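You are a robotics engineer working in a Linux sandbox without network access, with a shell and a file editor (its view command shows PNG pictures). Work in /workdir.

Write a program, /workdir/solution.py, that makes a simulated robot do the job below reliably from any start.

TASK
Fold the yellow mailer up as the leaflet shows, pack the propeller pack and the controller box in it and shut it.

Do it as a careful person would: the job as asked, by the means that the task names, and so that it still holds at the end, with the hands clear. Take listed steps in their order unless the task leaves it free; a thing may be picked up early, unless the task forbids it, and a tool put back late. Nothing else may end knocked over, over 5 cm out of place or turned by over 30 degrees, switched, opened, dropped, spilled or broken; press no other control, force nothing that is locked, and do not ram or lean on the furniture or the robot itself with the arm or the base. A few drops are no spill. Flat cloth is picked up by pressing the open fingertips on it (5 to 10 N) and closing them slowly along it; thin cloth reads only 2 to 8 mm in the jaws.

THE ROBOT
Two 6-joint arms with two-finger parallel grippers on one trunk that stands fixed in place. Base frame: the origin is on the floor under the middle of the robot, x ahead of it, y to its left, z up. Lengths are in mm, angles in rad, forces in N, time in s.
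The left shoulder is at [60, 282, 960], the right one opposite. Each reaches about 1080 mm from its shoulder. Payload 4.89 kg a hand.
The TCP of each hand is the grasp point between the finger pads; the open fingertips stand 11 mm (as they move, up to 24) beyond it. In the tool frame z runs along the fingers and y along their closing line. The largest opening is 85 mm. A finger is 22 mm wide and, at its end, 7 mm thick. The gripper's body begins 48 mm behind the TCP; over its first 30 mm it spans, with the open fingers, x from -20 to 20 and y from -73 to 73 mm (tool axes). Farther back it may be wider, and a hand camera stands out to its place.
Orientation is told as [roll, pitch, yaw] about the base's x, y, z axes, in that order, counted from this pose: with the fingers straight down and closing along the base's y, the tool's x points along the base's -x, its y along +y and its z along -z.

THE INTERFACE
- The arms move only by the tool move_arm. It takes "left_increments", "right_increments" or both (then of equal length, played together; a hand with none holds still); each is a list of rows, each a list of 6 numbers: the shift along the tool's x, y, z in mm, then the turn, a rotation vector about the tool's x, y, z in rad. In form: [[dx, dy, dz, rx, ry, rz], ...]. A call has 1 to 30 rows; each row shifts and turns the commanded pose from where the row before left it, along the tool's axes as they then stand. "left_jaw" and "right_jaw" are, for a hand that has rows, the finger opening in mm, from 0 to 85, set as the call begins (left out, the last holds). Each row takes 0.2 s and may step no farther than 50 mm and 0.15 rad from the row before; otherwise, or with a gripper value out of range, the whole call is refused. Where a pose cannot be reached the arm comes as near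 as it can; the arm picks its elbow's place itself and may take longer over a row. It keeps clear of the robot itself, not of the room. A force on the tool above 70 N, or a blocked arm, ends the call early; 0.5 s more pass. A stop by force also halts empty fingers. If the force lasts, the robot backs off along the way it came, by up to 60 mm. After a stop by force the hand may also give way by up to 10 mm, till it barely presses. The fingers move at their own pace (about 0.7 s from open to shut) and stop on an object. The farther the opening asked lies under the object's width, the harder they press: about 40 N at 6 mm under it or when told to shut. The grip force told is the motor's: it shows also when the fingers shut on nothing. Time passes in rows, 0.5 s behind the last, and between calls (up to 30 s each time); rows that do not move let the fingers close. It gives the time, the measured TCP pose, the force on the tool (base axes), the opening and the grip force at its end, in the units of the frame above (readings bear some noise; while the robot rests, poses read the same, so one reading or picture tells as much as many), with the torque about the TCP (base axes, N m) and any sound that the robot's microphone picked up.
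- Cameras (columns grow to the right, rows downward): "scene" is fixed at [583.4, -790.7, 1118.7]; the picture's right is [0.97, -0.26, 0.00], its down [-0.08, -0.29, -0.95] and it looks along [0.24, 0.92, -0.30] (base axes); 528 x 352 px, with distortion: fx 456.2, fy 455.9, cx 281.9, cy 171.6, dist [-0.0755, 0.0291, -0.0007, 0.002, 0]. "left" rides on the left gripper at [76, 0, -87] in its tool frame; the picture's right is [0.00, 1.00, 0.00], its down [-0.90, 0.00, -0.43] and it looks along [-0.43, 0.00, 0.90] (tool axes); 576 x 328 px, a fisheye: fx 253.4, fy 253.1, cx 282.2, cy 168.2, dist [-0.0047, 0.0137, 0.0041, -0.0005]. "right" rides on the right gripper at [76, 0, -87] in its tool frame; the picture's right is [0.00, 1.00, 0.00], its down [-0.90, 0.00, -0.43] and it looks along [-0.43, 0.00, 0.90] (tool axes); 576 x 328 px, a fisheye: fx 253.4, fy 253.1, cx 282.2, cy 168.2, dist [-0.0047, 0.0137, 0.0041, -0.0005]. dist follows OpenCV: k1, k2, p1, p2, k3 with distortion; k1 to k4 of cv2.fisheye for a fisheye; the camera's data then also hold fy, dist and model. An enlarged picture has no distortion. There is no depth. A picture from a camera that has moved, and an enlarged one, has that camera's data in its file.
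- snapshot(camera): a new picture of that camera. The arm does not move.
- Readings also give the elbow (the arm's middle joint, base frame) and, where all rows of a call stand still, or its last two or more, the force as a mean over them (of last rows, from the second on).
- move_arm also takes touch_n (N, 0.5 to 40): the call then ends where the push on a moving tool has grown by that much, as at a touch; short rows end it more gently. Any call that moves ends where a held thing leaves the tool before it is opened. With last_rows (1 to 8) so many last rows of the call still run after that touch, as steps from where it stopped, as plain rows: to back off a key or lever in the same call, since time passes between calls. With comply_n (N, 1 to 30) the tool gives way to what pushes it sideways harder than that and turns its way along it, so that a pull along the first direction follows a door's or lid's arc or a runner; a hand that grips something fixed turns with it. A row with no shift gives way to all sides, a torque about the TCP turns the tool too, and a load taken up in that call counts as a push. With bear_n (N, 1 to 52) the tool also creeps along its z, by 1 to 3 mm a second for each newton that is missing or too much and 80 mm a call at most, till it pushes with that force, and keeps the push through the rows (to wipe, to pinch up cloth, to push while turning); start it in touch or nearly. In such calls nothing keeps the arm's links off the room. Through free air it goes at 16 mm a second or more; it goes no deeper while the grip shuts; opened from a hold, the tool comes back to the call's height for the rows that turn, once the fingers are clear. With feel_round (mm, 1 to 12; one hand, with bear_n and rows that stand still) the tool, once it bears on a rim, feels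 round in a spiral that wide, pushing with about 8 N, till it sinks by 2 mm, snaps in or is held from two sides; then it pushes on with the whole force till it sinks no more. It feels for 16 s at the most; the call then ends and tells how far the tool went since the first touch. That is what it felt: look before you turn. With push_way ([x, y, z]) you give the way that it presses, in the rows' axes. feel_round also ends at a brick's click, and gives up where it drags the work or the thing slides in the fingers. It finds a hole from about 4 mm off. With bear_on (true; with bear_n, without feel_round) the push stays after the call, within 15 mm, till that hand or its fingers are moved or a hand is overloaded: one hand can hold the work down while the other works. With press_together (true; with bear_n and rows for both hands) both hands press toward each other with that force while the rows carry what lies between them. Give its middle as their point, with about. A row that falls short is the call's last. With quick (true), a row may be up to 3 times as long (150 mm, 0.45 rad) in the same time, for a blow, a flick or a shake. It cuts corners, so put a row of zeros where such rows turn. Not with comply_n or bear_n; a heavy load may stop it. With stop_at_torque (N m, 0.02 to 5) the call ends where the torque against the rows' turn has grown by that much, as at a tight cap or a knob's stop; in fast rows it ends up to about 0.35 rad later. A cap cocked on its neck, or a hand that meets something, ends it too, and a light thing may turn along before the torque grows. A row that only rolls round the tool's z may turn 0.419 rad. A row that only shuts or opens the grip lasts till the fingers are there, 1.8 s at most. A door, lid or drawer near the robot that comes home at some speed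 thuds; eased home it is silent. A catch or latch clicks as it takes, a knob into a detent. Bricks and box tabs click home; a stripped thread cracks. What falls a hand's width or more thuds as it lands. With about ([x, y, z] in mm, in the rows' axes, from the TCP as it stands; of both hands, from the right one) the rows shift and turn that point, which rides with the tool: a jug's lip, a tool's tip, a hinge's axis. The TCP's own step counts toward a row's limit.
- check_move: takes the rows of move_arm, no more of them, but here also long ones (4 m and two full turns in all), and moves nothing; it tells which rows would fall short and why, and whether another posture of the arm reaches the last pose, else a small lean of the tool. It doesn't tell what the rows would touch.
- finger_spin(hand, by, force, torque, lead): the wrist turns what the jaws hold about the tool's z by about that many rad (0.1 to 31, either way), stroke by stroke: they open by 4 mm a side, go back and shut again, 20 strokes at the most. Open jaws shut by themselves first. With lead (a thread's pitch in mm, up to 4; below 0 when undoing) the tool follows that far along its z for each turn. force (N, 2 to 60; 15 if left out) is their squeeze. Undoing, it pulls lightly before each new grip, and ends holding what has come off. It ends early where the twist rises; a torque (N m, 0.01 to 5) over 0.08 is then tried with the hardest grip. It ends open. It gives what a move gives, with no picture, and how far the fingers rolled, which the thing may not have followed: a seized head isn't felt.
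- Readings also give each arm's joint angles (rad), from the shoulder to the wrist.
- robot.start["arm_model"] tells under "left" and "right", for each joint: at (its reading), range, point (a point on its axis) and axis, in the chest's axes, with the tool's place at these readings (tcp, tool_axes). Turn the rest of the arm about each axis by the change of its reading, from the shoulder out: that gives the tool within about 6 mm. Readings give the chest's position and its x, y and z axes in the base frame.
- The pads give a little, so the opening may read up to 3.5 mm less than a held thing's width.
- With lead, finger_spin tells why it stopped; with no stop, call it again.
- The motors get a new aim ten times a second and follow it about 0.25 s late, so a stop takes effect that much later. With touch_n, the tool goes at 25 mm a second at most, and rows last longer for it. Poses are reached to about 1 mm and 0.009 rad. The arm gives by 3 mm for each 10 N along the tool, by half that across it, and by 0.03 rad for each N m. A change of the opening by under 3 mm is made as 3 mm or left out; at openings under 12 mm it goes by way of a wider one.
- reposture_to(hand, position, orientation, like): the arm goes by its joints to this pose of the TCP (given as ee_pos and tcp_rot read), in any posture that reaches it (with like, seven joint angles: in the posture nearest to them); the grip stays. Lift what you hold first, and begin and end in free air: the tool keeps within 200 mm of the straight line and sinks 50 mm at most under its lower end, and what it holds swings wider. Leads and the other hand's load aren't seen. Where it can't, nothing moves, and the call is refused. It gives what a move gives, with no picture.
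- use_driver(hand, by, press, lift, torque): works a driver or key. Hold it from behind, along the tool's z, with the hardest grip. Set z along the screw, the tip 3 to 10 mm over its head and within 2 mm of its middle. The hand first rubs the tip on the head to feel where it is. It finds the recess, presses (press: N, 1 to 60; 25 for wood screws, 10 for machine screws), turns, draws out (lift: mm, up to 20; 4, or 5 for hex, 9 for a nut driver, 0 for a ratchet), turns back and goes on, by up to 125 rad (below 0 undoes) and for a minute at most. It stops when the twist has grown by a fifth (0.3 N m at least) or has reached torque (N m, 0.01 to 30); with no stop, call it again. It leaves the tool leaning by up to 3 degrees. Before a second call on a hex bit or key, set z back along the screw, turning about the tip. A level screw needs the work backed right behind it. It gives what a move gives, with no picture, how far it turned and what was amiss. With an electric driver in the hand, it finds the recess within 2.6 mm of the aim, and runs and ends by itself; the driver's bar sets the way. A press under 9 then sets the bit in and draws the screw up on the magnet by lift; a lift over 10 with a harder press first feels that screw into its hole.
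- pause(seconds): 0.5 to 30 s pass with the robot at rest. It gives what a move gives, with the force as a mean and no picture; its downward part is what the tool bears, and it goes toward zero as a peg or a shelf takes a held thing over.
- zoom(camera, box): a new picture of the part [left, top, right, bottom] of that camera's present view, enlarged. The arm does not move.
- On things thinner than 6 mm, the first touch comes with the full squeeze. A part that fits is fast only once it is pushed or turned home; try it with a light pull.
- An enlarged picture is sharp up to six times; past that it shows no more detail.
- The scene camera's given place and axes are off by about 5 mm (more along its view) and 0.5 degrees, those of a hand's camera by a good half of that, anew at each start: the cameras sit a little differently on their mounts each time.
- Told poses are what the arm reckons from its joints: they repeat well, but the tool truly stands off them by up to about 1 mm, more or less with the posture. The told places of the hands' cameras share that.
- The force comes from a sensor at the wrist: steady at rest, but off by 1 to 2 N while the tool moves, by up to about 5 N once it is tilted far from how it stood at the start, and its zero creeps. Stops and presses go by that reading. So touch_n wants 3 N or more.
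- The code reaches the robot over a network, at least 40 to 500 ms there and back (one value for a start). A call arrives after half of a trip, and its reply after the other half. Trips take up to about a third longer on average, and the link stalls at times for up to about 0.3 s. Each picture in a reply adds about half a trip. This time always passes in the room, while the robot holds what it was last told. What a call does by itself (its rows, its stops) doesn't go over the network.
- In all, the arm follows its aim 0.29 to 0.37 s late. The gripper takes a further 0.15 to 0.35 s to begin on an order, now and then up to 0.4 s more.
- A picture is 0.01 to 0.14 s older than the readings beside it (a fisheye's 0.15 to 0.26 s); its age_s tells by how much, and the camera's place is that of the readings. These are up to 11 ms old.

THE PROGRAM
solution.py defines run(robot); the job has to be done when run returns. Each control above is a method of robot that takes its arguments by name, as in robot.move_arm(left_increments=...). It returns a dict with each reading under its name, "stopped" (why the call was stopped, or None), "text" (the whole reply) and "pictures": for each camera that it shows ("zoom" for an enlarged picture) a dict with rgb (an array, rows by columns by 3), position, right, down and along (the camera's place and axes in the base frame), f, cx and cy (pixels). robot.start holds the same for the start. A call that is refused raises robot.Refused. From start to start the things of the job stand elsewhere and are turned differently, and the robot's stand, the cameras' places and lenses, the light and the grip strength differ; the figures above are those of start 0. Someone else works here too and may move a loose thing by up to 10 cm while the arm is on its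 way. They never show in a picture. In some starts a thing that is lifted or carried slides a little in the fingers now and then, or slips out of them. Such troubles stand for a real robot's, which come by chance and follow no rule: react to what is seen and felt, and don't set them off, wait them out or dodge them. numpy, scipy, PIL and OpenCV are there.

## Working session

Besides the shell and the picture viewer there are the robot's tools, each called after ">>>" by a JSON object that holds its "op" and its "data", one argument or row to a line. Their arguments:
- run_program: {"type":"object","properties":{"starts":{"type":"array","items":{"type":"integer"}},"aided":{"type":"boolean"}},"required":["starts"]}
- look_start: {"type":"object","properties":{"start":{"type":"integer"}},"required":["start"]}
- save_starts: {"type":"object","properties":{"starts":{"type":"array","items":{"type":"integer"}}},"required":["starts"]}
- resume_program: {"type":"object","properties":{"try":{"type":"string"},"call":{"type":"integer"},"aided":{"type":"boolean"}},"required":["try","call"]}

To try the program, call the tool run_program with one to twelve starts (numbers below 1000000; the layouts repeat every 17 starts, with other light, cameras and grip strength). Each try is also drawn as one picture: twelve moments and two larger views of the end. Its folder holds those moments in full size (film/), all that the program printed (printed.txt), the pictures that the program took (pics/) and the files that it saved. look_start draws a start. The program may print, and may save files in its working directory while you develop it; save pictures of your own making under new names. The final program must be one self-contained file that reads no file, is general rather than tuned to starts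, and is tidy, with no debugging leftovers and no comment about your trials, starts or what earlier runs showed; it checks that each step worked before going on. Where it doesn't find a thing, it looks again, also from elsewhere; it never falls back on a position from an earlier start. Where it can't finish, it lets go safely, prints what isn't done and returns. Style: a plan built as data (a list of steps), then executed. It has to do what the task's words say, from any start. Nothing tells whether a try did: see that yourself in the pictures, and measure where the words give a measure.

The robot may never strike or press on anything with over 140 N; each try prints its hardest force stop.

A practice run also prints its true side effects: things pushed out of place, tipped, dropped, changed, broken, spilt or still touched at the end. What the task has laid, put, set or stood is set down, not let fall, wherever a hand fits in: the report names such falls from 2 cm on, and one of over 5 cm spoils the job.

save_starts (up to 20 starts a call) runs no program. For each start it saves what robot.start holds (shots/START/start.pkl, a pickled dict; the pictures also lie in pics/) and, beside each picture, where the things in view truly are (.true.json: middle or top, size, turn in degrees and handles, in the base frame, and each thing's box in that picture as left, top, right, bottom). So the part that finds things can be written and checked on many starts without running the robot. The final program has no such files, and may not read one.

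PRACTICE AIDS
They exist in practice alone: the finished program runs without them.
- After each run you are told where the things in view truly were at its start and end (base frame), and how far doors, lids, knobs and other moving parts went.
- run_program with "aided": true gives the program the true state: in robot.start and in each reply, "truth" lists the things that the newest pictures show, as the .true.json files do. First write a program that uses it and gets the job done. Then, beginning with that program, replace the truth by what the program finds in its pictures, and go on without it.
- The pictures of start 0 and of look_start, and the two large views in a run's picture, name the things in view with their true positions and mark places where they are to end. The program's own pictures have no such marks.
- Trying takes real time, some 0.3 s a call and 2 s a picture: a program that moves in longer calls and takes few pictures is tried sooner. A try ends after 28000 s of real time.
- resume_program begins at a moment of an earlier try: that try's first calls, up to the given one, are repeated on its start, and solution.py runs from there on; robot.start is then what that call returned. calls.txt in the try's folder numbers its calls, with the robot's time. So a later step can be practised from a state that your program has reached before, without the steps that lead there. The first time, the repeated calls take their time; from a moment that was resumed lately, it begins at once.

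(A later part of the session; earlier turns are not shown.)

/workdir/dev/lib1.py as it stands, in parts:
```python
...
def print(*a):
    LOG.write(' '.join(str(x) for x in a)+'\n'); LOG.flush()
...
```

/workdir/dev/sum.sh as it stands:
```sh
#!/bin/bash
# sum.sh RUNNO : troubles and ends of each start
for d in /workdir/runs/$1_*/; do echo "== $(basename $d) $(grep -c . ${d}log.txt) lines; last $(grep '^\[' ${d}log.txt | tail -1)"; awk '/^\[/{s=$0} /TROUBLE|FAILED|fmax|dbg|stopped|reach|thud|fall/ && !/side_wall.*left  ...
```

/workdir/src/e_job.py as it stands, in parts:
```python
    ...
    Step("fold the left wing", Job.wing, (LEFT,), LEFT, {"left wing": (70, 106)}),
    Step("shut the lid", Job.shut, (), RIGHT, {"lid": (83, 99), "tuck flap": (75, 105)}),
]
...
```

>>> {"op": "run_program", "data": {
  "starts": [38,42,50,105,108,114,117,118],
  "aided": true
}}

```text
start 38: the program ran to its end; ended at 917 s after 348 calls; force stops 0; side effects: none; picture: runs/071_start38/film.png
truly, at the start (base frame, mm): yellow mailer middle [805.0, -47.0, 752.0], turned 29.0 degrees; propeller pack middle [788.0, 425.0, 758.0], turned 176.0 degrees; yellow mailer inside top [803.0, -44.0, 753.0], turned 29.0 degrees; controller box middle [818.0, -273.0, 759.0], turned -76.0 degrees; yellow mailer tuck flap middle [687.0, 165.0, 751.0], turned to 0.0 degrees (shut 90.0, open 0.0); yellow mailer left inner wall middle [639.0, -139.0, 752.0], turned to -0.0 degrees (shut 90.0, open 0.0); red plug middle [651.0, -453.0, 757.0], turned 0.0 degrees; yellow mailer left wall top middle [669.0, -122.0, 752.0], turned to -0.0 degrees (shut 90.0, open 0.0); yellow mailer left lid wing middle [638.0, 48.0, 752.0], turned to -0.0 degrees (shut 90.0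, open 0.0); yellow mailer lid middle [725.0, 97.0, 752.0], turned to -0.0 degrees (shut 90.0, open 0.0); yellow mailer left outer wall middle [700.0, -105.0, 752.0], turned to 0.0 degrees (shut 90.0, open 0.0); yellow mailer left front ear middle [750.0, -171.0, 752.0], turned to -0.0 degrees (shut 90.0, open 0.0); yellow plug middle [714.0, -460.0, 756.0], turned 0.0 degrees; yellow mailer right lid wing middle [813.0, 145.0, 752.0], turned to -0.0 degrees (shut 90.0, open 0.0); yellow mailer left back ear middle [671.0, -28.0, 752.0], turned to -0.0 degrees (shut 90.0, open 0.0)
truly, at the end (base frame, mm): yellow mailer middle [689.0, -10.0, 751.0], turned -89.0 degrees; propeller pack middle [684.0, -10.0, 779.0], turned 91.0 degrees; yellow mailer inside top [693.0, -10.0, 753.0], turned -89.0 degrees; controller box middle [693.0, -9.0, 762.0], turned 2.0 degrees; yellow mailer right wall top middle [691.0, -95.0, 814.0], turned to 92.0 degrees (shut 90.0, open 0.0); yellow mailer right lid wing middle [692.0, -86.0, 789.0], turned to 91.0 degrees (shut 90.0, open 0.0); yellow mailer right outer wall middle [691.0, -98.0, 783.0], turned to 89.6 degrees (shut 90.0, open 0.0); yellow mailer right inner wall middle [691.0, -91.0, 784.0], turned to 87.3 degrees (shut 90.0, open 0.0); yellow mailer lid middle [690.0, -10.0, 812.0], turned to 91.5 degrees (shut 90.0, open 0.0); yellow mailer left wall top middle [688.0, 75.0, 814.0], turned to 91.3 degrees (shut 90.0, open 0.0); yellow mailer front wall middle [637.0, -11.0, 783.0], turned to 89.2 degrees (shut 90.0, open 0.0); yellow mailer tuck flap middle [640.0, -11.0, 782.0], turned to 88.1 degrees (shut 90.0, open 0.0)
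truly, parts that move: yellow mailer tuck flap turns from 90 (shut) to 0 (open) degrees: 0 at the start, 0 to 157.4 on the way, 88.1 at the end; yellow mailer left inner wall turns from 90 (shut) to 0 (open) degrees: -0 at the start, -0 to 109.5 on the way, 88.1 at the end; yellow mailer left wall top turns from 90 (shut) to 0 (open) degrees: -0 at the start, -0 to 99.3 on the way, 91.3 at the end; yellow mailer left lid wing turns from 90 (shut) to 0 (open) degrees: -0 at the start, -0 to 155.4 on the way, 89 at the end; yellow mailer lid turns from 90 (shut) to 0 (open) degrees: -0 at the start, -50.1 to 91.5 on the way, 91.5 at the end; yellow mailer left outer wall turns from 90 (shut) to 0 (open) degrees: 0 at the start, 0 to 90.4 on the way, 89.6 at the end; yellow mailer left front ear turns from 90 (shut) to 0 (open) degrees: -0 at the start, -20.9 to 166 on the way, 89.4 at the end; yellow mailer right lid wing turns from 90 (shut) to 0 (open) degrees: -0 at the start, -0 to 163.7 on the way, 91 at the end

start 42: the program ran to its end; ended at 881 s after 331 calls; force stops 0; side effects: none; picture: runs/071_start42/film.png
truly, at the start (base frame, mm): yellow mailer middle [721.0, 57.0, 751.0], turned -77.0 degrees; propeller pack middle [772.0, 348.0, 758.0], turned -11.0 degrees; yellow mailer inside top [725.0, 58.0, 753.0], turned -77.0 degrees; controller box middle [910.0, -124.0, 759.0], turned -168.0 degrees; yellow mailer left inner wall middle [678.0, 241.0, 751.0], turned to -0.0 degrees (shut 90.0, open 0.0); yellow mailer left wall top middle [686.0, 208.0, 751.0], turned to -0.0 degrees (shut 90.0, open 0.0); yellow mailer left front ear middle [617.0, 143.0, 751.0], turned to -0.0 degrees (shut 90.0, open 0.0); yellow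 mailer left outer wall middle [694.0, 174.0, 751.0], turned to -0.0 degrees (shut 90.0, open 0.0); yellow mailer right front ear middle [666.0, -66.0, 751.0], turned to -0.0 degrees (shut 90.0, open 0.0); yellow mailer right inner wall middle [764.0, -127.0, 751.0], turned to -0.0 degrees (shut 90.0, open 0.0); yellow mailer right wall top middle [756.0, -94.0, 751.0], turned to -0.0 degrees (shut 90.0, open 0.0); yellow mailer right outer wall middle [748.0, -60.0, 751.0], turned to -0.0 degrees (shut 90.0, open 0.0); yellow mailer front wall middle [640.0, 38.0, 751.0], turned to 0.0 degrees (shut 90.0, open 0.0); yellow mailer left back ear middle [776.0, 180.0, 751.0], turned to 0.0 degrees (shut 90.0, open 0.0); red plug middle [651.0, -403.0, 757.0], turned 0.0 degrees; yellow mailer right back ear middle [825.0, -29.0, 751.0], turned to 0.0 degrees (shut 90.0, open 0.0)
truly, at the end (base frame, mm): yellow mailer middle [686.0, -12.0, 751.0], turned -92.0 degrees; propeller pack middle [682.0, -11.0, 779.0], turned -93.0 degrees; yellow mailer inside top [690.0, -12.0, 753.0], turned -92.0 degrees; controller box middle [691.0, -14.0, 762.0], turned 179.0 degrees; yellow mailer right wall top middle [683.0, -97.0, 814.0], turned to 92.2 degrees (shut 90.0, open 0.0); yellow mailer right lid wing middle [685.0, -88.0, 789.0], turned to 92.4 degrees (shut 90.0, open 0.0); yellow mailer right outer wall middle [683.0, -101.0, 783.0], turned to 89.6 degrees (shut 90.0, open 0.0); yellow mailer right inner wall middle [683.0, -94.0, 784.0], turned to 87.1 degrees (shut 90.0, open 0.0); yellow mailer lid middle [686.0, -12.0, 812.0], turned to 91.5 degrees (shut 90.0, open 0.0); yellow mailer left wall top middle [689.0, 73.0, 815.0], turned to 90.3 degrees (shut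 90.0, open 0.0); yellow mailer front wall middle [634.0, -10.0, 783.0], turned to 89.3 degrees (shut 90.0, open 0.0); yellow mailer tuck flap middle [637.0, -11.0, 782.0], turned to 88.1 degrees (shut 90.0, open 0.0)
truly, parts that move: yellow mailer left inner wall turns from 90 (shut) to 0 (open) degrees: -0 at the start, -0 to 109.5 on the way, 89 at the end; yellow mailer left wall top turns from 90 (shut) to 0 (open) degrees: -0 at the start, -0 to 99.6 on the way, 90.3 at the end; yellow mailer left front ear turns from 90 (shut) to 0 (open) degrees: -0 at the start, -21.5 to 160.5 on the way, 89.4 at the end; yellow mailer left outer wall turns from 90 (shut) to 0 (open) degrees: -0 at the start, -0 to 90.4 on the way, 89.6 at the end; yellow mailer right front ear turns from 90 (shut) to 0 (open) degrees: -0 at the start, -21.5 to 165.3 on the way, 89.4 at the end; yellow mailer right inner wall turns from 90 (shut) to 0 (open) degrees: -0 at the start, -0 to 99.5 on the way, 87.1 at the end; yellow mailer right wall top turns from 90 (shut) to 0 (open) degrees: -0 at the start, -0 to 99.4 on the way, 92.2 at the end; yellow mailer right outer wall turns from 90 (shut) to 0 (open) degrees: -0 at the start, -0 to 90.4 on the way, 89.6 at the end

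start 50: the program ran to its end; ended at 867 s after 320 calls; force stops 0; side effects: none; picture: runs/071_start50/film.png
truly, at the start (base frame, mm): yellow mailer middle [751.0, 65.0, 752.0], turned -72.0 degrees; propeller pack middle [899.0, 332.0, 758.0], turned -142.0 degrees; yellow mailer inside top [755.0, 66.0, 753.0], turned -72.0 degrees; controller box middle [888.0, -271.0, 759.0], turned -124.0 degrees; yellow mailer left inner wall middle [693.0, 244.0, 752.0], turned to -0.0 degrees (shut 90.0, open 0.0); yellow mailer left wall top middle [703.0, 212.0, 752.0], turned to -0.0 degrees (shut 90.0, open 0.0); yellow mailer left outer wall middle [714.0, 179.0, 752.0], turned to 0.0 degrees (shut 90.0, open 0.0); yellow mailer left front ear middle [640.0, 142.0, 752.0], turned to -0.0 degrees (shut 90.0, open 0.0); yellow mailer left back ear middle [796.0, 192.0, 752.0], turned to -0.0 degrees (shut 90.0, open 0.0); red plug middle [651.0, -453.0, 757.0], turned 0.0 degrees; yellow mailer left lid wing middle [877.0, 211.0, 752.0], turned to -0.0 degrees (shut 90.0, open 0.0); yellow mailer front wall middle [673.0, 39.0, 752.0], turned to -0.0 degrees (shut 90.0, open 0.0); yellow mailer back wall middle [830.0, 91.0, 752.0], turned to -0.0 degrees (shut 90.0, open 0.0); yellow plug middle [714.0, -460.0, 756.0], turned 0.0 degrees; yellow mailer lid middle [908.0, 116.0, 752.0], turned to -0.0 degrees (shut 90.0, open 0.0)
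truly, at the end (base frame, mm): yellow mailer middle [681.0, -14.0, 751.0], turned -92.0 degrees; propeller pack middle [674.0, -16.0, 779.0], turned 87.0 degrees; yellow mailer inside top [685.0, -14.0, 753.0], turned -92.0 degrees; controller box middle [683.0, -16.0, 762.0], turned 179.0 degrees; yellow mailer right wall top middle [678.0, -99.0, 815.0], turned to 89.6 degrees (shut 90.0, open 0.0); yellow mailer right lid wing middle [680.0, -91.0, 789.0], turned to 89.6 degrees (shut 90.0, open 0.0); yellow mailer right outer wall middle [678.0, -103.0, 783.0], turned to 89.6 degrees (shut 90.0, open 0.0); yellow mailer right inner wall middle [678.0, -96.0, 784.0], turned to 89.7 degrees (shut 90.0, open 0.0); yellow mailer lid middle [681.0, -14.0, 812.0], turned to 91.3 degrees (shut 90.0, open 0.0); yellow mailer left wall top middle [683.0, 71.0, 814.0], turned to 92.0 degrees (shut 90.0, open 0.0); yellow mailer front wall middle [629.0, -13.0, 783.0], turned to 89.2 degrees (shut 90.0, open 0.0); yellow mailer tuck flap middle [632.0, -13.0, 782.0], turned to 88.3 degrees (shut 90.0, open 0.0)
truly, parts that move: yellow mailer left inner wall turns from 90 (shut) to 0 (open) degrees: -0 at the start, -0 to 110.1 on the way, 87.3 at the end; yellow mailer left wall top turns from 90 (shut) to 0 (open) degrees: -0 at the start, -0 to 99.4 on the way, 92 at the end; yellow mailer left outer wall turns from 90 (shut) to 0 (open) degrees: 0 at the start, 0 to 90.4 on the way, 89.6 at the end; yellow mailer left front ear turns from 90 (shut) to 0 (open) degrees: -0 at the start, -26.2 to 156.7 on the way, 89.4 at the end; yellow mailer left back ear turns from 90 (shut) to 0 (open) degrees: -0 at the start, -68.2 to 154 on the way, 89.5 at the end; yellow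 mailer left lid wing turns from 90 (shut) to 0 (open) degrees: -0 at the start, -0 to 160 on the way, 89.5 at the end; yellow mailer front wall turns from 90 (shut) to 0 (open) degrees: -0 at the start, -2.7 to 145.9 on the way, 89.2 at the end; yellow mailer back wall turns from 90 (shut) to 0 (open) degrees: -0 at the start, -0.3 to 157.9 on the way, 91.1 at the end

start 105: the program ran to its end; ended at 891 s after 344 calls; force stops 0; side effects: none; picture: runs/071_start105/film.png
truly, at the start (base frame, mm): yellow mailer middle [789.0, 75.0, 752.0], turned -107.0 degrees; propeller pack middle [1000.0, 315.0, 758.0], turned 56.0 degrees; yellow mailer inside top [793.0, 73.0, 753.0], turned -107.0 degrees; controller box middle [814.0, -266.0, 759.0], turned -113.0 degrees; red plug middle [701.0, -403.0, 757.0], turned 0.0 degrees; yellow mailer left front ear middle [743.0, 201.0, 752.0], turned to -0.0 degrees (shut 90.0, open 0.0); yellow plug middle [764.0, -410.0, 756.0], turned 0.0 degrees; yellow mailer left inner wall middle [845.0, 255.0, 752.0], turned to -0.0 degrees (shut 90.0, open 0.0); yellow mailer right inner wall middle [733.0, -106.0, 752.0], turned to -0.0 degrees (shut 90.0, open 0.0); yellow mailer left wall top middle [835.0, 222.0, 752.0], turned to -0.0 degrees (shut 90.0, open 0.0); yellow mailer left outer wall middle [825.0, 189.0, 752.0], turned to 0.0 degrees (shut 90.0, open 0.0); yellow mailer right wall top middle [743.0, -73.0, 752.0], turned to -0.0 degrees (shut 90.0, open 0.0); yellow mailer right outer wall middle [754.0, -40.0, 752.0], turned to 0.0 degrees (shut 90.0, open 0.0); yellow mailer front wall middle [710.0, 99.0, 752.0], turned to -0.0 degrees (shut 90.0, open 0.0); yellow mailer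 right front ear middle [679.0, -4.0, 752.0], turned to -0.0 degrees (shut 90.0, open 0.0); yellow mailer right back ear middle [835.0, -52.0, 752.0], turned to -0.0 degrees (shut 90.0, open 0.0)
truly, at the end (base frame, mm): yellow mailer middle [728.0, -8.0, 751.0], turned -89.0 degrees; propeller pack middle [723.0, -7.0, 779.0], turned -89.0 degrees; yellow mailer inside top [732.0, -8.0, 753.0], turned -89.0 degrees; controller box middle [733.0, -9.0, 762.0], turned -177.0 degrees; yellow mailer right wall top middle [730.0, -94.0, 814.0], turned to 92.0 degrees (shut 90.0, open 0.0); yellow mailer right lid wing middle [731.0, -85.0, 789.0], turned to 90.8 degrees (shut 90.0, open 0.0); yellow mailer right outer wall middle [730.0, -97.0, 783.0], turned to 89.6 degrees (shut 90.0, open 0.0); yellow mailer right inner wall middle [730.0, -90.0, 784.0], turned to 87.3 degrees (shut 90.0, open 0.0); yellow mailer lid middle [728.0, -8.0, 812.0], turned to 91.5 degrees (shut 90.0, open 0.0); yellow mailer front wall middle [676.0, -10.0, 783.0], turned to 89.2 degrees (shut 90.0, open 0.0); yellow mailer left wall top middle [725.0, 77.0, 814.0], turned to 91.8 degrees (shut 90.0, open 0.0); yellow mailer tuck flap middle [679.0, -10.0, 782.0], turned to 88.1 degrees (shut 90.0, open 0.0)
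truly, parts that move: yellow mailer left front ear turns from 90 (shut) to 0 (open) degrees: -0 at the start, -22 to 163.8 on the way, 89.4 at the end; yellow mailer left inner wall turns from 90 (shut) to 0 (open) degrees: -0 at the start, -0 to 110.3 on the way, 87.6 at the end; yellow mailer right inner wall turns from 90 (shut) to 0 (open) degrees: -0 at the start, -0 to 110.1 on the way, 87.3 at the end; yellow mailer left wall top turns from 90 (shut) to 0 (open) degrees: -0 at the start, -0 to 99.5 on the way, 91.8 at the end; yellow mailer left outer wall turns from 90 (shut) to 0 (open) degrees: 0 at the start, 0 to 90.4 on the way, 89.6 at the end; yellow mailer right wall top turns from 90 (shut) to 0 (open) degrees: -0 at the start, -0 to 98.6 on the way, 92 at the end; yellow mailer right outer wall turns from 90 (shut) to 0 (open) degrees: 0 at the start, 0 to 90.4 on the way, 89.6 at the end; yellow mailer front wall turns from 90 (shut) to 0 (open) degrees: -0 at the start, -3 to 144.3 on the way, 89.2 at the end

start 108: the program ran to its end; ended at 941 s after 386 calls; force stops 0; side effects: none; picture: runs/071_start108/film.png
truly, at the start (base frame, mm): yellow mailer middle [828.0, 77.0, 752.0], turned 33.0 degrees; propeller pack middle [877.0, 488.0, 758.0], turned -85.0 degrees; yellow mailer inside top [826.0, 80.0, 753.0], turned 33.0 degrees; controller box middle [870.0, -183.0, 759.0], turned 52.0 degrees; yellow mailer left inner wall middle [670.0, -26.0, 752.0], turned to -0.0 degrees (shut 90.0, open 0.0); yellow mailer left wall top middle [699.0, -8.0, 752.0], turned to -0.0 degrees (shut 90.0, open 0.0); yellow mailer left outer wall middle [728.0, 11.0, 752.0], turned to 0.0 degrees (shut 90.0, open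 0.0); yellow mailer left front ear middle [783.0, -50.0, 752.0], turned to -0.0 degrees (shut 90.0, open 0.0); yellow mailer left back ear middle [694.0, 86.0, 752.0], turned to -0.0 degrees (shut 90.0, open 0.0); yellow mailer front wall middle [874.0, 8.0, 752.0], turned to -0.0 degrees (shut 90.0, open 0.0); red plug middle [701.0, -403.0, 757.0], turned 0.0 degrees; yellow mailer left lid wing middle [655.0, 160.0, 752.0], turned to -0.0 degrees (shut 90.0, open 0.0); yellow plug middle [764.0, -410.0, 756.0], turned 0.0 degrees; yellow mailer back wall middle [783.0, 147.0, 752.0], turned to -0.0 degrees (shut 90.0, open 0.0)
truly, at the end (base frame, mm): yellow mailer middle [739.0, -13.0, 751.0], turned -91.0 degrees; propeller pack middle [737.0, -12.0, 779.0], turned 88.0 degrees; yellow mailer inside top [743.0, -13.0, 753.0], turned -91.0 degrees; controller box middle [747.0, -15.0, 762.0], turned -1.0 degrees; yellow mailer right wall top middle [737.0, -98.0, 814.0], turned to 93.2 degrees (shut 90.0, open 0.0); yellow mailer right lid wing middle [739.0, -90.0, 789.0], turned to 89.7 degrees (shut 90.0, open 0.0); yellow mailer right outer wall middle [737.0, -102.0, 783.0], turned to 89.6 degrees (shut 90.0, open 0.0); yellow mailer right inner wall middle [738.0, -94.0, 783.0], turned to 86.1 degrees (shut 90.0, open 0.0); yellow mailer lid middle [740.0, -13.0, 812.0], turned to 91.5 degrees (shut 90.0, open 0.0); yellow mailer front wall middle [687.0, -12.0, 783.0], turned to 89.2 degrees (shut 90.0, open 0.0); yellow mailer tuck flap middle [690.0, -12.0, 782.0], turned to 88.1 degrees (shut 90.0, open 0.0); yellow mailer left wall top middle [741.0, 72.0, 814.0], turned to 93.0 degrees (shut 90.0, open 0.0)
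truly, parts that move: yellow mailer left inner wall turns from 90 (shut) to 0 (open) degrees: -0 at the start, -0 to 109.8 on the way, 86.3 at the end; yellow mailer left wall top turns from 90 (shut) to 0 (open) degrees: -0 at the start, -0 to 99.5 on the way, 93 at the end; yellow mailer left outer wall turns from 90 (shut) to 0 (open) degrees: 0 at the start, 0 to 90.4 on the way, 89.6 at the end; yellow mailer left front ear turns from 90 (shut) to 0 (open) degrees: -0 at the start, -24.7 to 160.6 on the way, 89.4 at the end; yellow mailer left back ear turns from 90 (shut) to 0 (open) degrees: -0 at the start, -58.2 to 154.2 on the way, 89.5 at the end; yellow mailer front wall turns from 90 (shut) to 0 (open) degrees: -0 at the start, -3 to 145.3 on the way, 89.2 at the end; yellow mailer left lid wing turns from 90 (shut) to 0 (open) degrees: -0 at the start, -0 to 158.2 on the way, 89 at the end; yellow mailer back wall turns from 90 (shut) to 0 (open) degrees: -0 at the start, -0.3 to 154.9 on the way, 91.2 at the end

start 114: the program ran to its end; ended at 974 s after 350 calls; force stops 0; side effects: none; picture: runs/071_start114/film.png
truly, at the start (base frame, mm): yellow mailer middle [800.0, 27.0, 752.0], turned 33.0 degrees; propeller pack middle [970.0, 287.0, 758.0], turned -109.0 degrees; yellow mailer inside top [798.0, 30.0, 753.0], turned 33.0 degrees; controller box middle [910.0, -300.0, 759.0], turned -51.0 degrees; red plug middle [701.0, -503.0, 757.0], turned 0.0 degrees; yellow plug middle [764.0, -510.0, 756.0], turned 0.0 degrees
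truly, at the end (base frame, mm): yellow mailer middle [739.0, -9.0, 751.0], turned -90.0 degrees; propeller pack middle [735.0, -6.0, 779.0], turned 89.0 degrees; yellow mailer inside top [743.0, -9.0, 753.0], turned -90.0 degrees; controller box middle [742.0, -10.0, 762.0], turned 0.0 degrees; yellow mailer right wall top middle [739.0, -94.0, 815.0], turned to 89.9 degrees (shut 90.0, open 0.0); yellow mailer right lid wing middle [741.0, -85.0, 789.0], turned to 91.5 degrees (shut 90.0, open 0.0); yellow mailer right outer wall middle [739.0, -97.0, 783.0], turned to 89.6 degrees (shut 90.0, open 0.0); yellow mailer right inner wall middle [739.0, -90.0, 784.0], turned to 89.4 degrees (shut 90.0, open 0.0); yellow mailer lid middle [739.0, -9.0, 812.0], turned to 91.5 degrees (shut 90.0, open 0.0); yellow mailer front wall middle [687.0, -9.0, 783.0], turned to 89.3 degrees (shut 90.0, open 0.0); yellow mailer left wall top middle [739.0, 77.0, 815.0], turned to 90.0 degrees (shut 90.0, open 0.0); yellow mailer tuck flap middle [690.0, -9.0, 782.0], turned to 88.1 degrees (shut 90.0, open 0.0)
truly, parts that move: yellow mailer tuck flap turns from 90 (shut) to 0 (open) degrees: 0 at the start, 0 to 155.4 on the way, 88.1 at the end; yellow mailer left inner wall turns from 90 (shut) to 0 (open) degrees: -0 at the start, -0 to 109.8 on the way, 89.4 at the end; yellow mailer right lid wing turns from 90 (shut) to 0 (open) degrees: -0 at the start, -0 to 161.9 on the way, 91.5 at the end; yellow mailer left front ear turns from 90 (shut) to 0 (open) degrees: -0 at the start, -24.2 to 161.3 on the way, 89.4 at the end; yellow mailer lid turns from 90 (shut) to 0 (open) degrees: 0 at the start, -48 to 91.5 on the way, 91.5 at the end; yellow mailer right back ear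 turns from 90 (shut) to 0 (open) degrees: -0 at the start, -57.8 to 155.1 on the way, 89.5 at the end; yellow mailer left wall top turns from 90 (shut) to 0 (open) degrees: -0 at the start, -0 to 99.6 on the way, 90 at the end; yellow mailer left outer wall turns from 90 (shut) to 0 (open) degrees: -0 at the start, -0 to 90.4 on the way, 89.6 at the end

start 117: the program ran to its end; ended at 914 s after 329 calls; force stops 0; side effects: none; picture: runs/071_start117/film.png
truly, at the start (base frame, mm): yellow mailer middle [746.0, -50.0, 751.0], turned -58.0 degrees; propeller pack middle [744.0, 241.0, 758.0], turned 136.0 degrees; yellow mailer inside top [749.0, -48.0, 753.0], turned -58.0 degrees; controller box middle [863.0, -329.0, 759.0], turned -129.0 degrees; yellow mailer left inner wall middle [647.0, 110.0, 751.0], turned to -0.0 degrees (shut 90.0, open 0.0); red plug middle [651.0, -553.0, 757.0], turned 0.0 degrees; yellow plug middle [714.0, -560.0, 756.0], turned 0.0 degrees; yellow mailer left wall top middle [664.0, 81.0, 751.0], turned to -0.0 degrees (shut 90.0, open 0.0); yellow mailer right front ear middle [733.0, -185.0, 751.0], turned to -0.0 degrees (shut 90.0, open 0.0); yellow mailer left outer wall middle [683.0, 52.0, 751.0], turned to -0.0 degrees (shut 90.0, open 0.0); yellow mailer left front ear middle [620.0, -2.0, 751.0], turned to -0.0 degrees (shut 90.0, open 0.0); yellow mailer right inner wall middle [845.0, -211.0, 751.0], turned to -0.0 degrees (shut 90.0, open 0.0); yellow mailer right wall top middle [827.0, -182.0, 751.0], turned to -0.0 degrees (shut 90.0, open 0.0); yellow mailer right outer wall middle [809.0, -152.0, 751.0], turned to -0.0 degrees (shut 90.0, open 0.0); yellow mailer left back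 ear middle [759.0, 84.0, 751.0], turned to 0.0 degrees (shut 90.0, open 0.0); yellow mailer front wall middle [676.0, -94.0, 751.0], turned to 0.0 degrees (shut 90.0, open 0.0)
truly, at the end (base frame, mm): yellow mailer middle [686.0, -9.0, 751.0], turned -89.0 degrees; propeller pack middle [680.0, -9.0, 779.0], turned 90.0 degrees; yellow mailer inside top [690.0, -9.0, 753.0], turned -89.0 degrees; controller box middle [691.0, -9.0, 762.0], turned -179.0 degrees; yellow mailer right wall top middle [687.0, -94.0, 814.0], turned to 90.9 degrees (shut 90.0, open 0.0); yellow mailer right lid wing middle [688.0, -86.0, 789.0], turned to 89.0 degrees (shut 90.0, open 0.0); yellow mailer right outer wall middle [687.0, -97.0, 783.0], turned to 89.6 degrees (shut 90.0, open 0.0); yellow mailer right inner wall middle [687.0, -90.0, 784.0], turned to 88.5 degrees (shut 90.0, open 0.0); yellow mailer lid middle [686.0, -9.0, 812.0], turned to 91.4 degrees (shut 90.0, open 0.0); yellow mailer left wall top middle [685.0, 76.0, 814.0], turned to 93.1 degrees (shut 90.0, open 0.0); yellow mailer front wall middle [634.0, -10.0, 783.0], turned to 89.2 degrees (shut 90.0, open 0.0); yellow mailer tuck flap middle [637.0, -10.0, 782.0], turned to 88.2 degrees (shut 90.0, open 0.0)
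truly, parts that move: yellow mailer left inner wall turns from 90 (shut) to 0 (open) degrees: -0 at the start, -0 to 109.2 on the way, 86.2 at the end; yellow mailer left wall top turns from 90 (shut) to 0 (open) degrees: -0 at the start, -0 to 99.4 on the way, 93.1 at the end; yellow mailer right front ear turns from 90 (shut) to 0 (open) degrees: -0 at the start, -25.2 to 169.4 on the way, 89.4 at the end; yellow mailer left outer wall turns from 90 (shut) to 0 (open) degrees: -0 at the start, -0 to 90.4 on the way, 89.6 at the end; yellow mailer left front ear turns from 90 (shut) to 0 (open) degrees: -0 at the start, -25.2 to 160.8 on the way, 89.4 at the end; yellow mailer right inner wall turns from 90 (shut) to 0 (open) degrees: -0 at the start, -0 to 110 on the way, 88.5 at the end; yellow mailer right wall top turns from 90 (shut) to 0 (open) degrees: -0 at the start, -0 to 94.9 on the way, 90.9 at the end; yellow mailer right outer wall turns from 90 (shut) to 0 (open) degrees: -0 at the start, -0 to 90.6 on the way, 89.6 at the end

start 118: the program ran to its end; ended at 836 s after 321 calls; force stops 0; side effects: none; picture: runs/071_start118/film.png
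truly, at the start (base frame, mm): yellow mailer middle [751.0, 65.0, 752.0], turned -72.0 degrees; propeller pack middle [898.0, 333.0, 758.0], turned -142.0 degrees; yellow mailer inside top [755.0, 66.0, 753.0], turned -72.0 degrees; controller box middle [888.0, -270.0, 759.0], turned -124.0 degrees; red plug middle [651.0, -452.0, 757.0], turned 0.0 degrees; yellow plug middle [715.0, -460.0, 756.0], turned 0.0 degrees; yellow mailer left inner wall middle [693.0, 245.0, 752.0], turned to -0.0 degrees (shut 90.0, open 0.0); yellow mailer right inner wall middle [809.0, -114.0, 752.0], turned to -0.0 degrees (shut 90.0, open 0.0); yellow mailer left wall top middle [703.0, 212.0, 752.0], turned to -0.0 degrees (shut 90.0, open 0.0); yellow mailer left front ear middle [640.0, 142.0, 752.0], turned to -0.0 degrees (shut 90.0, open 0.0); yellow mailer right wall top middle [799.0, -82.0, 752.0], turned to -0.0 degrees (shut 90.0, open 0.0); yellow mailer right front ear middle [707.0, -62.0, 752.0], turned to -0.0 degrees (shut 90.0, open 0.0); yellow mailer left outer wall middle [714.0, 179.0, 752.0], turned to 0.0 degrees (shut 90.0, open 0.0); yellow mailer right outer wall middle [788.0, -49.0, 752.0], turned to 0.0 degrees (shut 90.0, open 0.0); yellow mailer left back ear middle [795.0, 193.0, 752.0], turned to -0.0 degrees (shut 90.0, open 0.0); yellow mailer right back ear middle [862.0, -12.0, 752.0], turned to -0.0 degrees (shut 90.0, open 0.0)
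truly, at the end (base frame, mm): yellow mailer middle [685.0, -13.0, 751.0], turned -94.0 degrees; propeller pack middle [679.0, -13.0, 779.0], turned 86.0 degrees; yellow mailer inside top [689.0, -13.0, 753.0], turned -94.0 degrees; controller box middle [688.0, -15.0, 762.0], turned 177.0 degrees; yellow mailer right wall top middle [679.0, -98.0, 814.0], turned to 91.6 degrees (shut 90.0, open 0.0); yellow mailer right lid wing middle [681.0, -90.0, 789.0], turned to 91.0 degrees (shut 90.0, open 0.0); yellow mailer right outer wall middle [679.0, -102.0, 783.0], turned to 89.6 degrees (shut 90.0, open 0.0); yellow mailer right inner wall middle [679.0, -94.0, 784.0], turned to 87.7 degrees (shut 90.0, open 0.0); yellow mailer lid middle [685.0, -13.0, 812.0], turned to 91.5 degrees (shut 90.0, open 0.0); yellow mailer left wall top middle [690.0, 72.0, 814.0], turned to 92.1 degrees (shut 90.0, open 0.0); yellow mailer front wall middle [633.0, -10.0, 783.0], turned to 89.3 degrees (shut 90.0, open 0.0); yellow mailer tuck flap middle [636.0, -10.0, 782.0], turned to 88.1 degrees (shut 90.0, open 0.0)
truly, parts that move: yellow mailer left inner wall turns from 90 (shut) to 0 (open) degrees: -0 at the start, -0 to 110.1 on the way, 87.3 at the end; yellow mailer right inner wall turns from 90 (shut) to 0 (open) degrees: -0 at the start, -0 to 110.1 on the way, 87.7 at the end; yellow mailer left wall top turns from 90 (shut) to 0 (open) degrees: -0 at the start, -0 to 99.3 on the way, 92.1 at the end; yellow mailer left front ear turns from 90 (shut) to 0 (open) degrees: -0 at the start, -25.3 to 162.1 on the way, 89.4 at the end; yellow mailer right wall top turns from 90 (shut) to 0 (open) degrees: -0 at the start, -0 to 99.2 on the way, 91.6 at the end; yellow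 mailer right front ear turns from 90 (shut) to 0 (open) degrees: -0 at the start, -25.3 to 162.5 on the way, 89.4 at the end; yellow mailer left outer wall turns from 90 (shut) to 0 (open) degrees: 0 at the start, 0 to 90.4 on the way, 89.6 at the end; yellow mailer right outer wall turns from 90 (shut) to 0 (open) degrees: 0 at the start, 0 to 90.4 on the way, 89.6 at the end
```

```bash
cd /workdir; N=12 dev/sum.sh 071 | cut -c1-170
```

```text
== 071_start105 68 lines; last [24] @339 end
[24] @339 end
    dbg LID=92 RW=91 TF=88 box [728.0, -8.0] -89.0 tilt 0 err [0.6 0.4 0.1] 
== 071_start108 81 lines; last [24] @381 end
[1] @9 park blue
      #19 carry:663 stopped in row 7 (right hand): the held thing left the tool
  TROUBLE stopped in row 7 (right hand): the held thing left the tool
    dbg  box [828.0, 77.0] 33.0 tilt 0 err [0.2 0.8 0. ] 
[23] @343 shut
  TROUBLE the lid stands at 100 degrees
    dbg LID=92 LW=89 RW=90 box [739.0, -13.0] -91.0 tilt 0 err [ 0.6  1.4 -0.8] 
[24] @381 end
    dbg LID=92 RW=90 TF=88 box [739.0, -13.0] -91.0 tilt 0 err [ 0.8  1.3 -0.7] 
== 071_start114 70 lines; last [24] @345 end
[24] @345 end
    dbg LID=92 RW=92 TF=88 box [739.0, -9.0] -90.0 tilt 0 err [ 0.9  2.6 -0.3] 
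== 071_start117 66 lines; last [24] @324 end
[24] @324 end
    dbg LID=91 RW=89 TF=88 box [686.0, -9.0] -89.0 tilt 0 err [-0.4  1.2 -0.6] 
== 071_start118 67 lines; last [24] @316 end
[24] @316 end
    dbg LID=92 RW=91 TF=88 box [685.0, -13.0] -94.0 tilt 0 err [-0.3  1.7 -0.1] 
== 071_start38 68 lines; last [24] @343 end
[24] @343 end
    dbg LID=92 RW=91 TF=88 box [689.0, -10.0] -89.0 tilt 0 err [ 1.2  2.  -0.2] 
== 071_start42 66 lines; last [24] @326 end
[24] @326 end
    dbg LID=92 RW=92 TF=88 box [686.0, -12.0] -92.0 tilt 0 err [ 0.  -0.5 -0.3] 
== 071_start50 66 lines; last [24] @315 end
[24] @315 end
    dbg LID=91 RW=90 TF=88 box [681.0, -14.0] -92.0 tilt 0 err [-1.1 -1.9  0. ] 
```

```bash
cd /workdir && sed -i 's/{"lid": (83, 99), "tuck flap": (75, 105)}/{"lid": (83, 105), "tuck flap": (75, 105)}/' src/e_job.py && cat src/*.py > solution.py && python3 -m pyflakes solution.py 2>&1 | head; python3 -c "import solution; print(len(solution.PLAN))"; awk 'length>124{print FILENAME": "FNR": "length}' solution.py; grep -n "truth\|open(\|pickle\|log(" solution.py; cp solution.py clean_v7.py; sed -n '/def back_wall/,/def front_wall/p' solution.py
```

```text
python3.13: No module named pyflakes
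24
solution.py: 929: 126
solution.py: 1050: 126
    def back_wall(self):
        """Tip the blank over the table's edge, get a finger under the lid, and swing lid and back wall over.

        The lid meets the hand that holds the floor down and is bent back by it, out of the way of later steps.
        """
        arms, tipper = self.arms, lean(15, -25)

        def arc(angle):
            u, radius = np.interp(angle, (10, 80, 112), (-55, -48, -20)), np.interp(angle, (80, 112), (191, 50))
            roll = np.interp(angle, (10, 45), (0.4, 0))     # lifts the knuckle over the wing
            axes = lean(np.interp(angle, (10, 45, 100), (-56, -50, -25)),
                        np.interp(angle, (35, 95), (-5, 32)), camera=(1, roll))
            return self.at((u, 51.5 + radius * cos(angle), 1.5 + radius * sin(angle)), axes)

        require(abs(self.folds.get("lid", 0)) < 45, "the lid has folded instead of the back wall")
        flat, peak = self.folds.get("back wall", 0) < 45, 158 + self.attempt
        if flat:
            self.align()
            self.hover(1, (30, -111, 14), tipper, height=90)
            arms.go(1, self.at((30, -111, -6), tipper), step=2, rest=1)
            place, axes = arc(4)
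            arms.go(-1, *[(place + self.box.axes @ (-70, 0, z), axes) for z in (120, 2)], arc(4), jaw=0)
            arms.go(1, self.at((30, -111, 12), tipper), step=2)
        way_out = [self.at(tip, lean(-35, 26, camera=(1, 0))) for tip in ((-30, 72, 45), (-45, 106, 40), (-190, 106, 50))]
        way_out.append(self.at((-230, -40, 100), lean(-20, -20)))
        way_in = [*map(arc, span(4, 80, 7)), *map(arc, span(84, 116, 4))] if flat else way_out[::-1]
        self.press(1, 0, -30, lean(0, -32), height=40, jaw=85)
        arms.go(-1, *way_in, *map(arc, span(120, peak, 4)))
        arms.wait(10)
        arms.go(-1, *map(arc, span(peak, 120, 7)), *way_out)
        arms.go(1, self.risen(1, 25), step=10)

    def front_wall(self):
```

>>> {"op": "run_program", "data": {
  "starts": [204,205,206,208,209,211,212,213,214,215,217,218]
}}

```text
start 204: the program ran to its end; ended at 953 s after 349 calls; force stops 0; side effects: none; picture: runs/072_start204/film.png
truly, at the start (base frame, mm): yellow mailer middle [730.0, -10.0, 752.0], turned -122.0 degrees; propeller pack middle [948.0, 307.0, 758.0], turned 28.0 degrees; yellow mailer inside top [733.0, -12.0, 753.0], turned -122.0 degrees; controller box middle [778.0, -283.0, 759.0], turned 90.0 degrees; yellow mailer right inner wall middle [629.0, -170.0, 752.0], turned to -0.0 degrees (shut 90.0, open 0.0); yellow mailer right wall top middle [647.0, -141.0, 752.0], turned to -0.0 degrees (shut 90.0, open 0.0); yellow mailer right outer wall middle [666.0, -111.0, 752.0], turned to 0.0 degrees (shut 90.0, open 0.0); yellow mailer right back ear middle [741.0, -144.0, 752.0], turned to -0.0 degrees (shut 90.0, open 0.0); yellow mailer right front ear middle [603.0, -57.0, 752.0], turned to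 -0.0 degrees (shut 90.0, open 0.0); yellow mailer right lid wing middle [815.0, -182.0, 752.0], turned to -0.0 degrees (shut 90.0, open 0.0); yellow mailer left front ear middle [718.0, 125.0, 752.0], turned to -0.0 degrees (shut 90.0, open 0.0); red plug middle [651.0, -503.0, 757.0], turned 0.0 degrees; yellow plug middle [714.0, -510.0, 756.0], turned 0.0 degrees; yellow mailer front wall middle [660.0, 34.0, 752.0], turned to -0.0 degrees (shut 90.0, open 0.0); yellow mailer back wall middle [800.0, -54.0, 752.0], turned to -0.0 degrees (shut 90.0, open 0.0); yellow mailer left wall top middle [812.0, 121.0, 752.0], turned to -0.0 degrees (shut 90.0, open 0.0)
truly, at the end (base frame, mm): yellow mailer middle [677.0, -10.0, 751.0], turned -90.0 degrees; propeller pack middle [671.0, -9.0, 779.0], turned -91.0 degrees; yellow mailer inside top [681.0, -10.0, 753.0], turned -90.0 degrees; controller box middle [681.0, -10.0, 762.0], turned 0.0 degrees; yellow mailer right wall top middle [677.0, -95.0, 814.0], turned to 93.1 degrees (shut 90.0, open 0.0); yellow mailer right lid wing middle [678.0, -87.0, 789.0], turned to 90.2 degrees (shut 90.0, open 0.0); yellow mailer right outer wall middle [677.0, -98.0, 783.0], turned to 89.6 degrees (shut 90.0, open 0.0); yellow mailer right inner wall middle [677.0, -91.0, 783.0], turned to 86.2 degrees (shut 90.0, open 0.0); yellow mailer lid middle [677.0, -10.0, 812.0], turned to 91.5 degrees (shut 90.0, open 0.0); yellow mailer left wall top middle [678.0, 75.0, 814.0], turned to 93.3 degrees (shut 90.0, open 0.0); yellow mailer front wall middle [625.0, -10.0, 783.0], turned to 89.3 degrees (shut 90.0, open 0.0); yellow mailer tuck flap middle [628.0, -10.0, 782.0], turned to 88.1 degrees (shut 90.0, open 0.0)
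truly, parts that move: yellow mailer right inner wall turns from 90 (shut) to 0 (open) degrees: -0 at the start, -0 to 98.9 on the way, 86.2 at the end; yellow mailer right wall top turns from 90 (shut) to 0 (open) degrees: -0 at the start, -0 to 99.4 on the way, 93.1 at the end; yellow mailer right outer wall turns from 90 (shut) to 0 (open) degrees: 0 at the start, 0 to 90.4 on the way, 89.6 at the end; yellow mailer right back ear turns from 90 (shut) to 0 (open) degrees: -0 at the start, -64.7 to 152.4 on the way, 89.5 at the end; yellow mailer right front ear turns from 90 (shut) to 0 (open) degrees: -0 at the start, -25.1 to 160.6 on the way, 89.4 at the end; yellow mailer right lid wing turns from 90 (shut) to 0 (open) degrees: -0 at the start, -0 to 161.2 on the way, 90.2 at the end; yellow mailer left front ear turns from 90 (shut) to 0 (open) degrees: -0 at the start, -25.1 to 159.9 on the way, 89.4 at the end; yellow mailer front wall turns from 90 (shut) to 0 (open) degrees: -0 at the start, -2.6 to 145.5 on the way, 89.3 at the end
The mailer is packed and shut.

start 205: the program ran to its end; ended at 868 s after 338 calls; force stops 0; side effects: none; picture: runs/072_start205/film.png
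truly, at the start (base frame, mm): yellow mailer middle [807.0, 186.0, 752.0], turned -152.0 degrees; propeller pack middle [815.0, 440.0, 758.0], turned 110.0 degrees; yellow mailer inside top [809.0, 182.0, 753.0], turned -152.0 degrees; controller box middle [677.0, -147.0, 759.0], turned -51.0 degrees; yellow mailer right front ear middle [674.0, 208.0, 752.0], turned to -0.0 degrees (shut 90.0, open 0.0); yellow mailer right inner wall middle [640.0, 98.0, 752.0], turned to -0.0 degrees (shut 90.0, open 0.0); yellow mailer front wall middle [768.0, 259.0, 752.0], turned to -0.0 degrees (shut 90.0, open 0.0); yellow mailer right wall top middle [670.0, 114.0, 752.0], turned to -0.0 degrees (shut 90.0, open 0.0); yellow mailer right outer wall middle [701.0, 130.0, 752.0], turned to 0.0 degrees (shut 90.0, open 0.0); yellow mailer right back ear middle [749.0, 64.0, 752.0], turned to -0.0 degrees (shut 90.0, open 0.0); yellow mailer right lid wing middle [794.0, -6.0, 752.0], turned to -0.0 degrees (shut 90.0, open 0.0); yellow mailer left front ear middle [864.0, 308.0, 752.0], turned to -0.0 degrees (shut 90.0, open 0.0); red plug middle [651.0, -403.0, 757.0], turned 0.0 degrees
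truly, at the end (base frame, mm): yellow mailer middle [691.0, -17.0, 751.0], turned -88.0 degrees; propeller pack middle [686.0, -16.0, 779.0], turned 93.0 degrees; yellow mailer inside top [695.0, -17.0, 753.0], turned -88.0 degrees; controller box middle [696.0, -18.0, 762.0], turned 3.0 degrees; yellow mailer right wall top middle [694.0, -102.0, 814.0], turned to 93.1 degrees (shut 90.0, open 0.0); yellow mailer right lid wing middle [695.0, -94.0, 789.0], turned to 90.0 degrees (shut 90.0, open 0.0); yellow mailer right outer wall middle [694.0, -106.0, 783.0], turned to 89.6 degrees (shut 90.0, open 0.0); yellow mailer right inner wall middle [694.0, -99.0, 783.0], turned to 86.2 degrees (shut 90.0, open 0.0); yellow mailer lid middle [691.0, -17.0, 812.0], turned to 91.5 degrees (shut 90.0, open 0.0); yellow mailer front wall middle [639.0, -19.0, 783.0], turned to 89.2 degrees (shut 90.0, open 0.0); yellow mailer tuck flap middle [642.0, -19.0, 782.0], turned to 88.1 degrees (shut 90.0, open 0.0); yellow mailer left wall top middle [688.0, 68.0, 814.0], turned to 92.4 degrees (shut 90.0, open 0.0)
truly, parts that move: yellow mailer right front ear turns from 90 (shut) to 0 (open) degrees: -0 at the start, -27.9 to 158.1 on the way, 89.4 at the end; yellow mailer right inner wall turns from 90 (shut) to 0 (open) degrees: -0 at the start, -0 to 110.3 on the way, 86.2 at the end; yellow mailer front wall turns from 90 (shut) to 0 (open) degrees: -0 at the start, -2.6 to 147 on the way, 89.2 at the end; yellow mailer right wall top turns from 90 (shut) to 0 (open) degrees: -0 at the start, -0 to 99.3 on the way, 93.1 at the end; yellow mailer right outer wall turns from 90 (shut) to 0 (open) degrees: 0 at the start, 0 to 90.4 on the way, 89.6 at the end; yellow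 mailer right back ear turns from 90 (shut) to 0 (open) degrees: -0 at the start, -68.7 to 154.7 on the way, 89.5 at the end; yellow mailer right lid wing turns from 90 (shut) to 0 (open) degrees: -0 at the start, -0 to 161.1 on the way, 90 at the end; yellow mailer left front ear turns from 90 (shut) to 0 (open) degrees: -0 at the start, -27.9 to 167.6 on the way, 89.5 at the end
The mailer is packed and shut.

start 206: the program ran to its end; ended at 732 s after 301 calls; force stops 0; side effects: mailer flap is still touched; picture: runs/072_start206/film.png
truly, at the start (base frame, mm): yellow mailer middle [797.0, -49.0, 752.0], turned -2.0 degrees; propeller pack middle [733.0, 333.0, 758.0], turned -6.0 degrees; yellow mailer inside top [798.0, -45.0, 753.0], turned -2.0 degrees; controller box middle [862.0, -325.0, 759.0], turned -41.0 degrees; yellow mailer left lid wing middle [704.0, 119.0, 752.0], turned to -0.0 degrees (shut 90.0, open 0.0); yellow mailer tuck flap middle [807.0, 193.0, 752.0], turned to 0.0 degrees (shut 90.0, open 0.0); yellow mailer left back ear middle [693.0, 37.0, 752.0], turned to -0.0 degrees (shut 90.0, open 0.0); yellow mailer lid middle [804.0, 115.0, 752.0], turned to 0.0 degrees (shut 90.0, open 0.0); yellow mailer left front ear middle [687.0, -126.0, 752.0], turned to -0.0 degrees (shut 90.0, open 0.0); yellow mailer back wall middle [801.0, 34.0, 752.0], turned to -0.1 degrees (shut 90.0, open 0.0); yellow mailer left inner wall middle [609.0, -42.0, 752.0], turned to -0.0 degrees (shut 90.0, open 0.0); yellow mailer left wall top middle [643.0, -43.0, 752.0], turned to -0.0 degrees (shut 90.0, open 0.0); red plug middle [651.0, -453.0, 757.0], turned 0.0 degrees; yellow mailer left outer wall middle [678.0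, -44.0, 752.0], turned to -0.0 degrees (shut 90.0, open 0.0); yellow mailer front wall middle [794.0, -132.0, 752.0], turned to -0.0 degrees (shut 90.0, open 0.0); yellow plug middle [714.0, -460.0, 756.0], turned 0.0 degrees
truly, at the end (base frame, mm): yellow mailer middle [638.0, -179.0, 939.0], turned -180.0 degrees; propeller pack middle [628.0, -143.0, 951.0], turned -180.0 degrees; yellow mailer inside top [638.0, -182.0, 942.0], turned -180.0 degrees; controller box middle [631.0, -162.0, 942.0], turned -88.0 degrees; yellow mailer tuck flap middle [628.0, -201.0, 1146.0], turned to 1.6 degrees (shut 90.0, open 0.0); yellow mailer lid middle [632.0, -199.0, 1069.0], turned to -28.1 degrees (shut 90.0, open 0.0); yellow mailer right lid wing middle [532.0, -199.0, 1064.0], turned to 0.0 degrees (shut 90.0, open 0.0); yellow mailer left lid wing middle [732.0, -199.0, 1073.0], turned to 0.1 degrees (shut 90.0, open 0.0); yellow mailer back wall middle [636.0, -211.0, 991.0], turned to 89.6 degrees (shut 90.0, open 0.0); yellow mailer right wall top middle [550.0, -151.0, 991.0], turned to 92.0 degrees (shut 90.0, open 0.0); yellow mailer right inner wall middle [555.0, -165.0, 964.0], turned to 87.3 degrees (shut 90.0, open 0.0); yellow mailer right outer wall middle [548.0, -165.0, 963.0], turned to 89.6 degrees (shut 90.0, open 0.0); yellow mailer left wall top middle [720.0, -151.0, 999.0], turned to 92.6 degrees (shut 90.0, open 0.0); yellow mailer left inner wall middle [718.0, -165.0, 971.0], turned to 86.7 degrees (shut 90.0, open 0.0); yellow mailer left outer wall middle [725.0, -165.0, 971.0], turned to 89.6 degrees (shut 90.0, open 0.0); yellow mailer front wall middle [638.0, -119.0, 944.0], turned to 89.9 degrees (shut 90.0, open 0.0)
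truly, parts that move: yellow mailer left lid wing turns from 90 (shut) to 0 (open) degrees: -0 at the start, -0 to 0.1 on the way, 0.1 at the end; yellow mailer tuck flap turns from 90 (shut) to 0 (open) degrees: 0 at the start, -0.1 to 19.7 on the way, 1.6 at the end; yellow mailer left back ear turns from 90 (shut) to 0 (open) degrees: -0 at the start, -56.7 to 157.5 on the way, 89.4 at the end; yellow mailer lid turns from 90 (shut) to 0 (open) degrees: 0 at the start, -45.9 to 6.2 on the way, -28.1 at the end; yellow mailer left front ear turns from 90 (shut) to 0 (open) degrees: -0 at the start, -21.2 to 163.8 on the way, 89.4 at the end; yellow mailer back wall turns from 90 (shut) to 0 (open) degrees: -0.1 at the start, -0.2 to 154.4 on the way, 89.6 at the end; yellow mailer left inner wall turns from 90 (shut) to 0 (open) degrees: -0 at the start, -0 to 110.2 on the way, 86.7 at the end; yellow mailer left wall top turns from 90 (shut) to 0 (open) degrees: -0 at the start, -0 to 99.5 on the way, 92.6 at the end
Trouble with 'fold the tuck flap': the fingers missed the tuck flap
Trouble with 'fold the tuck flap': the mailer does not look as it should
Trouble with 'fold the tuck flap': the mailer does not look as it should
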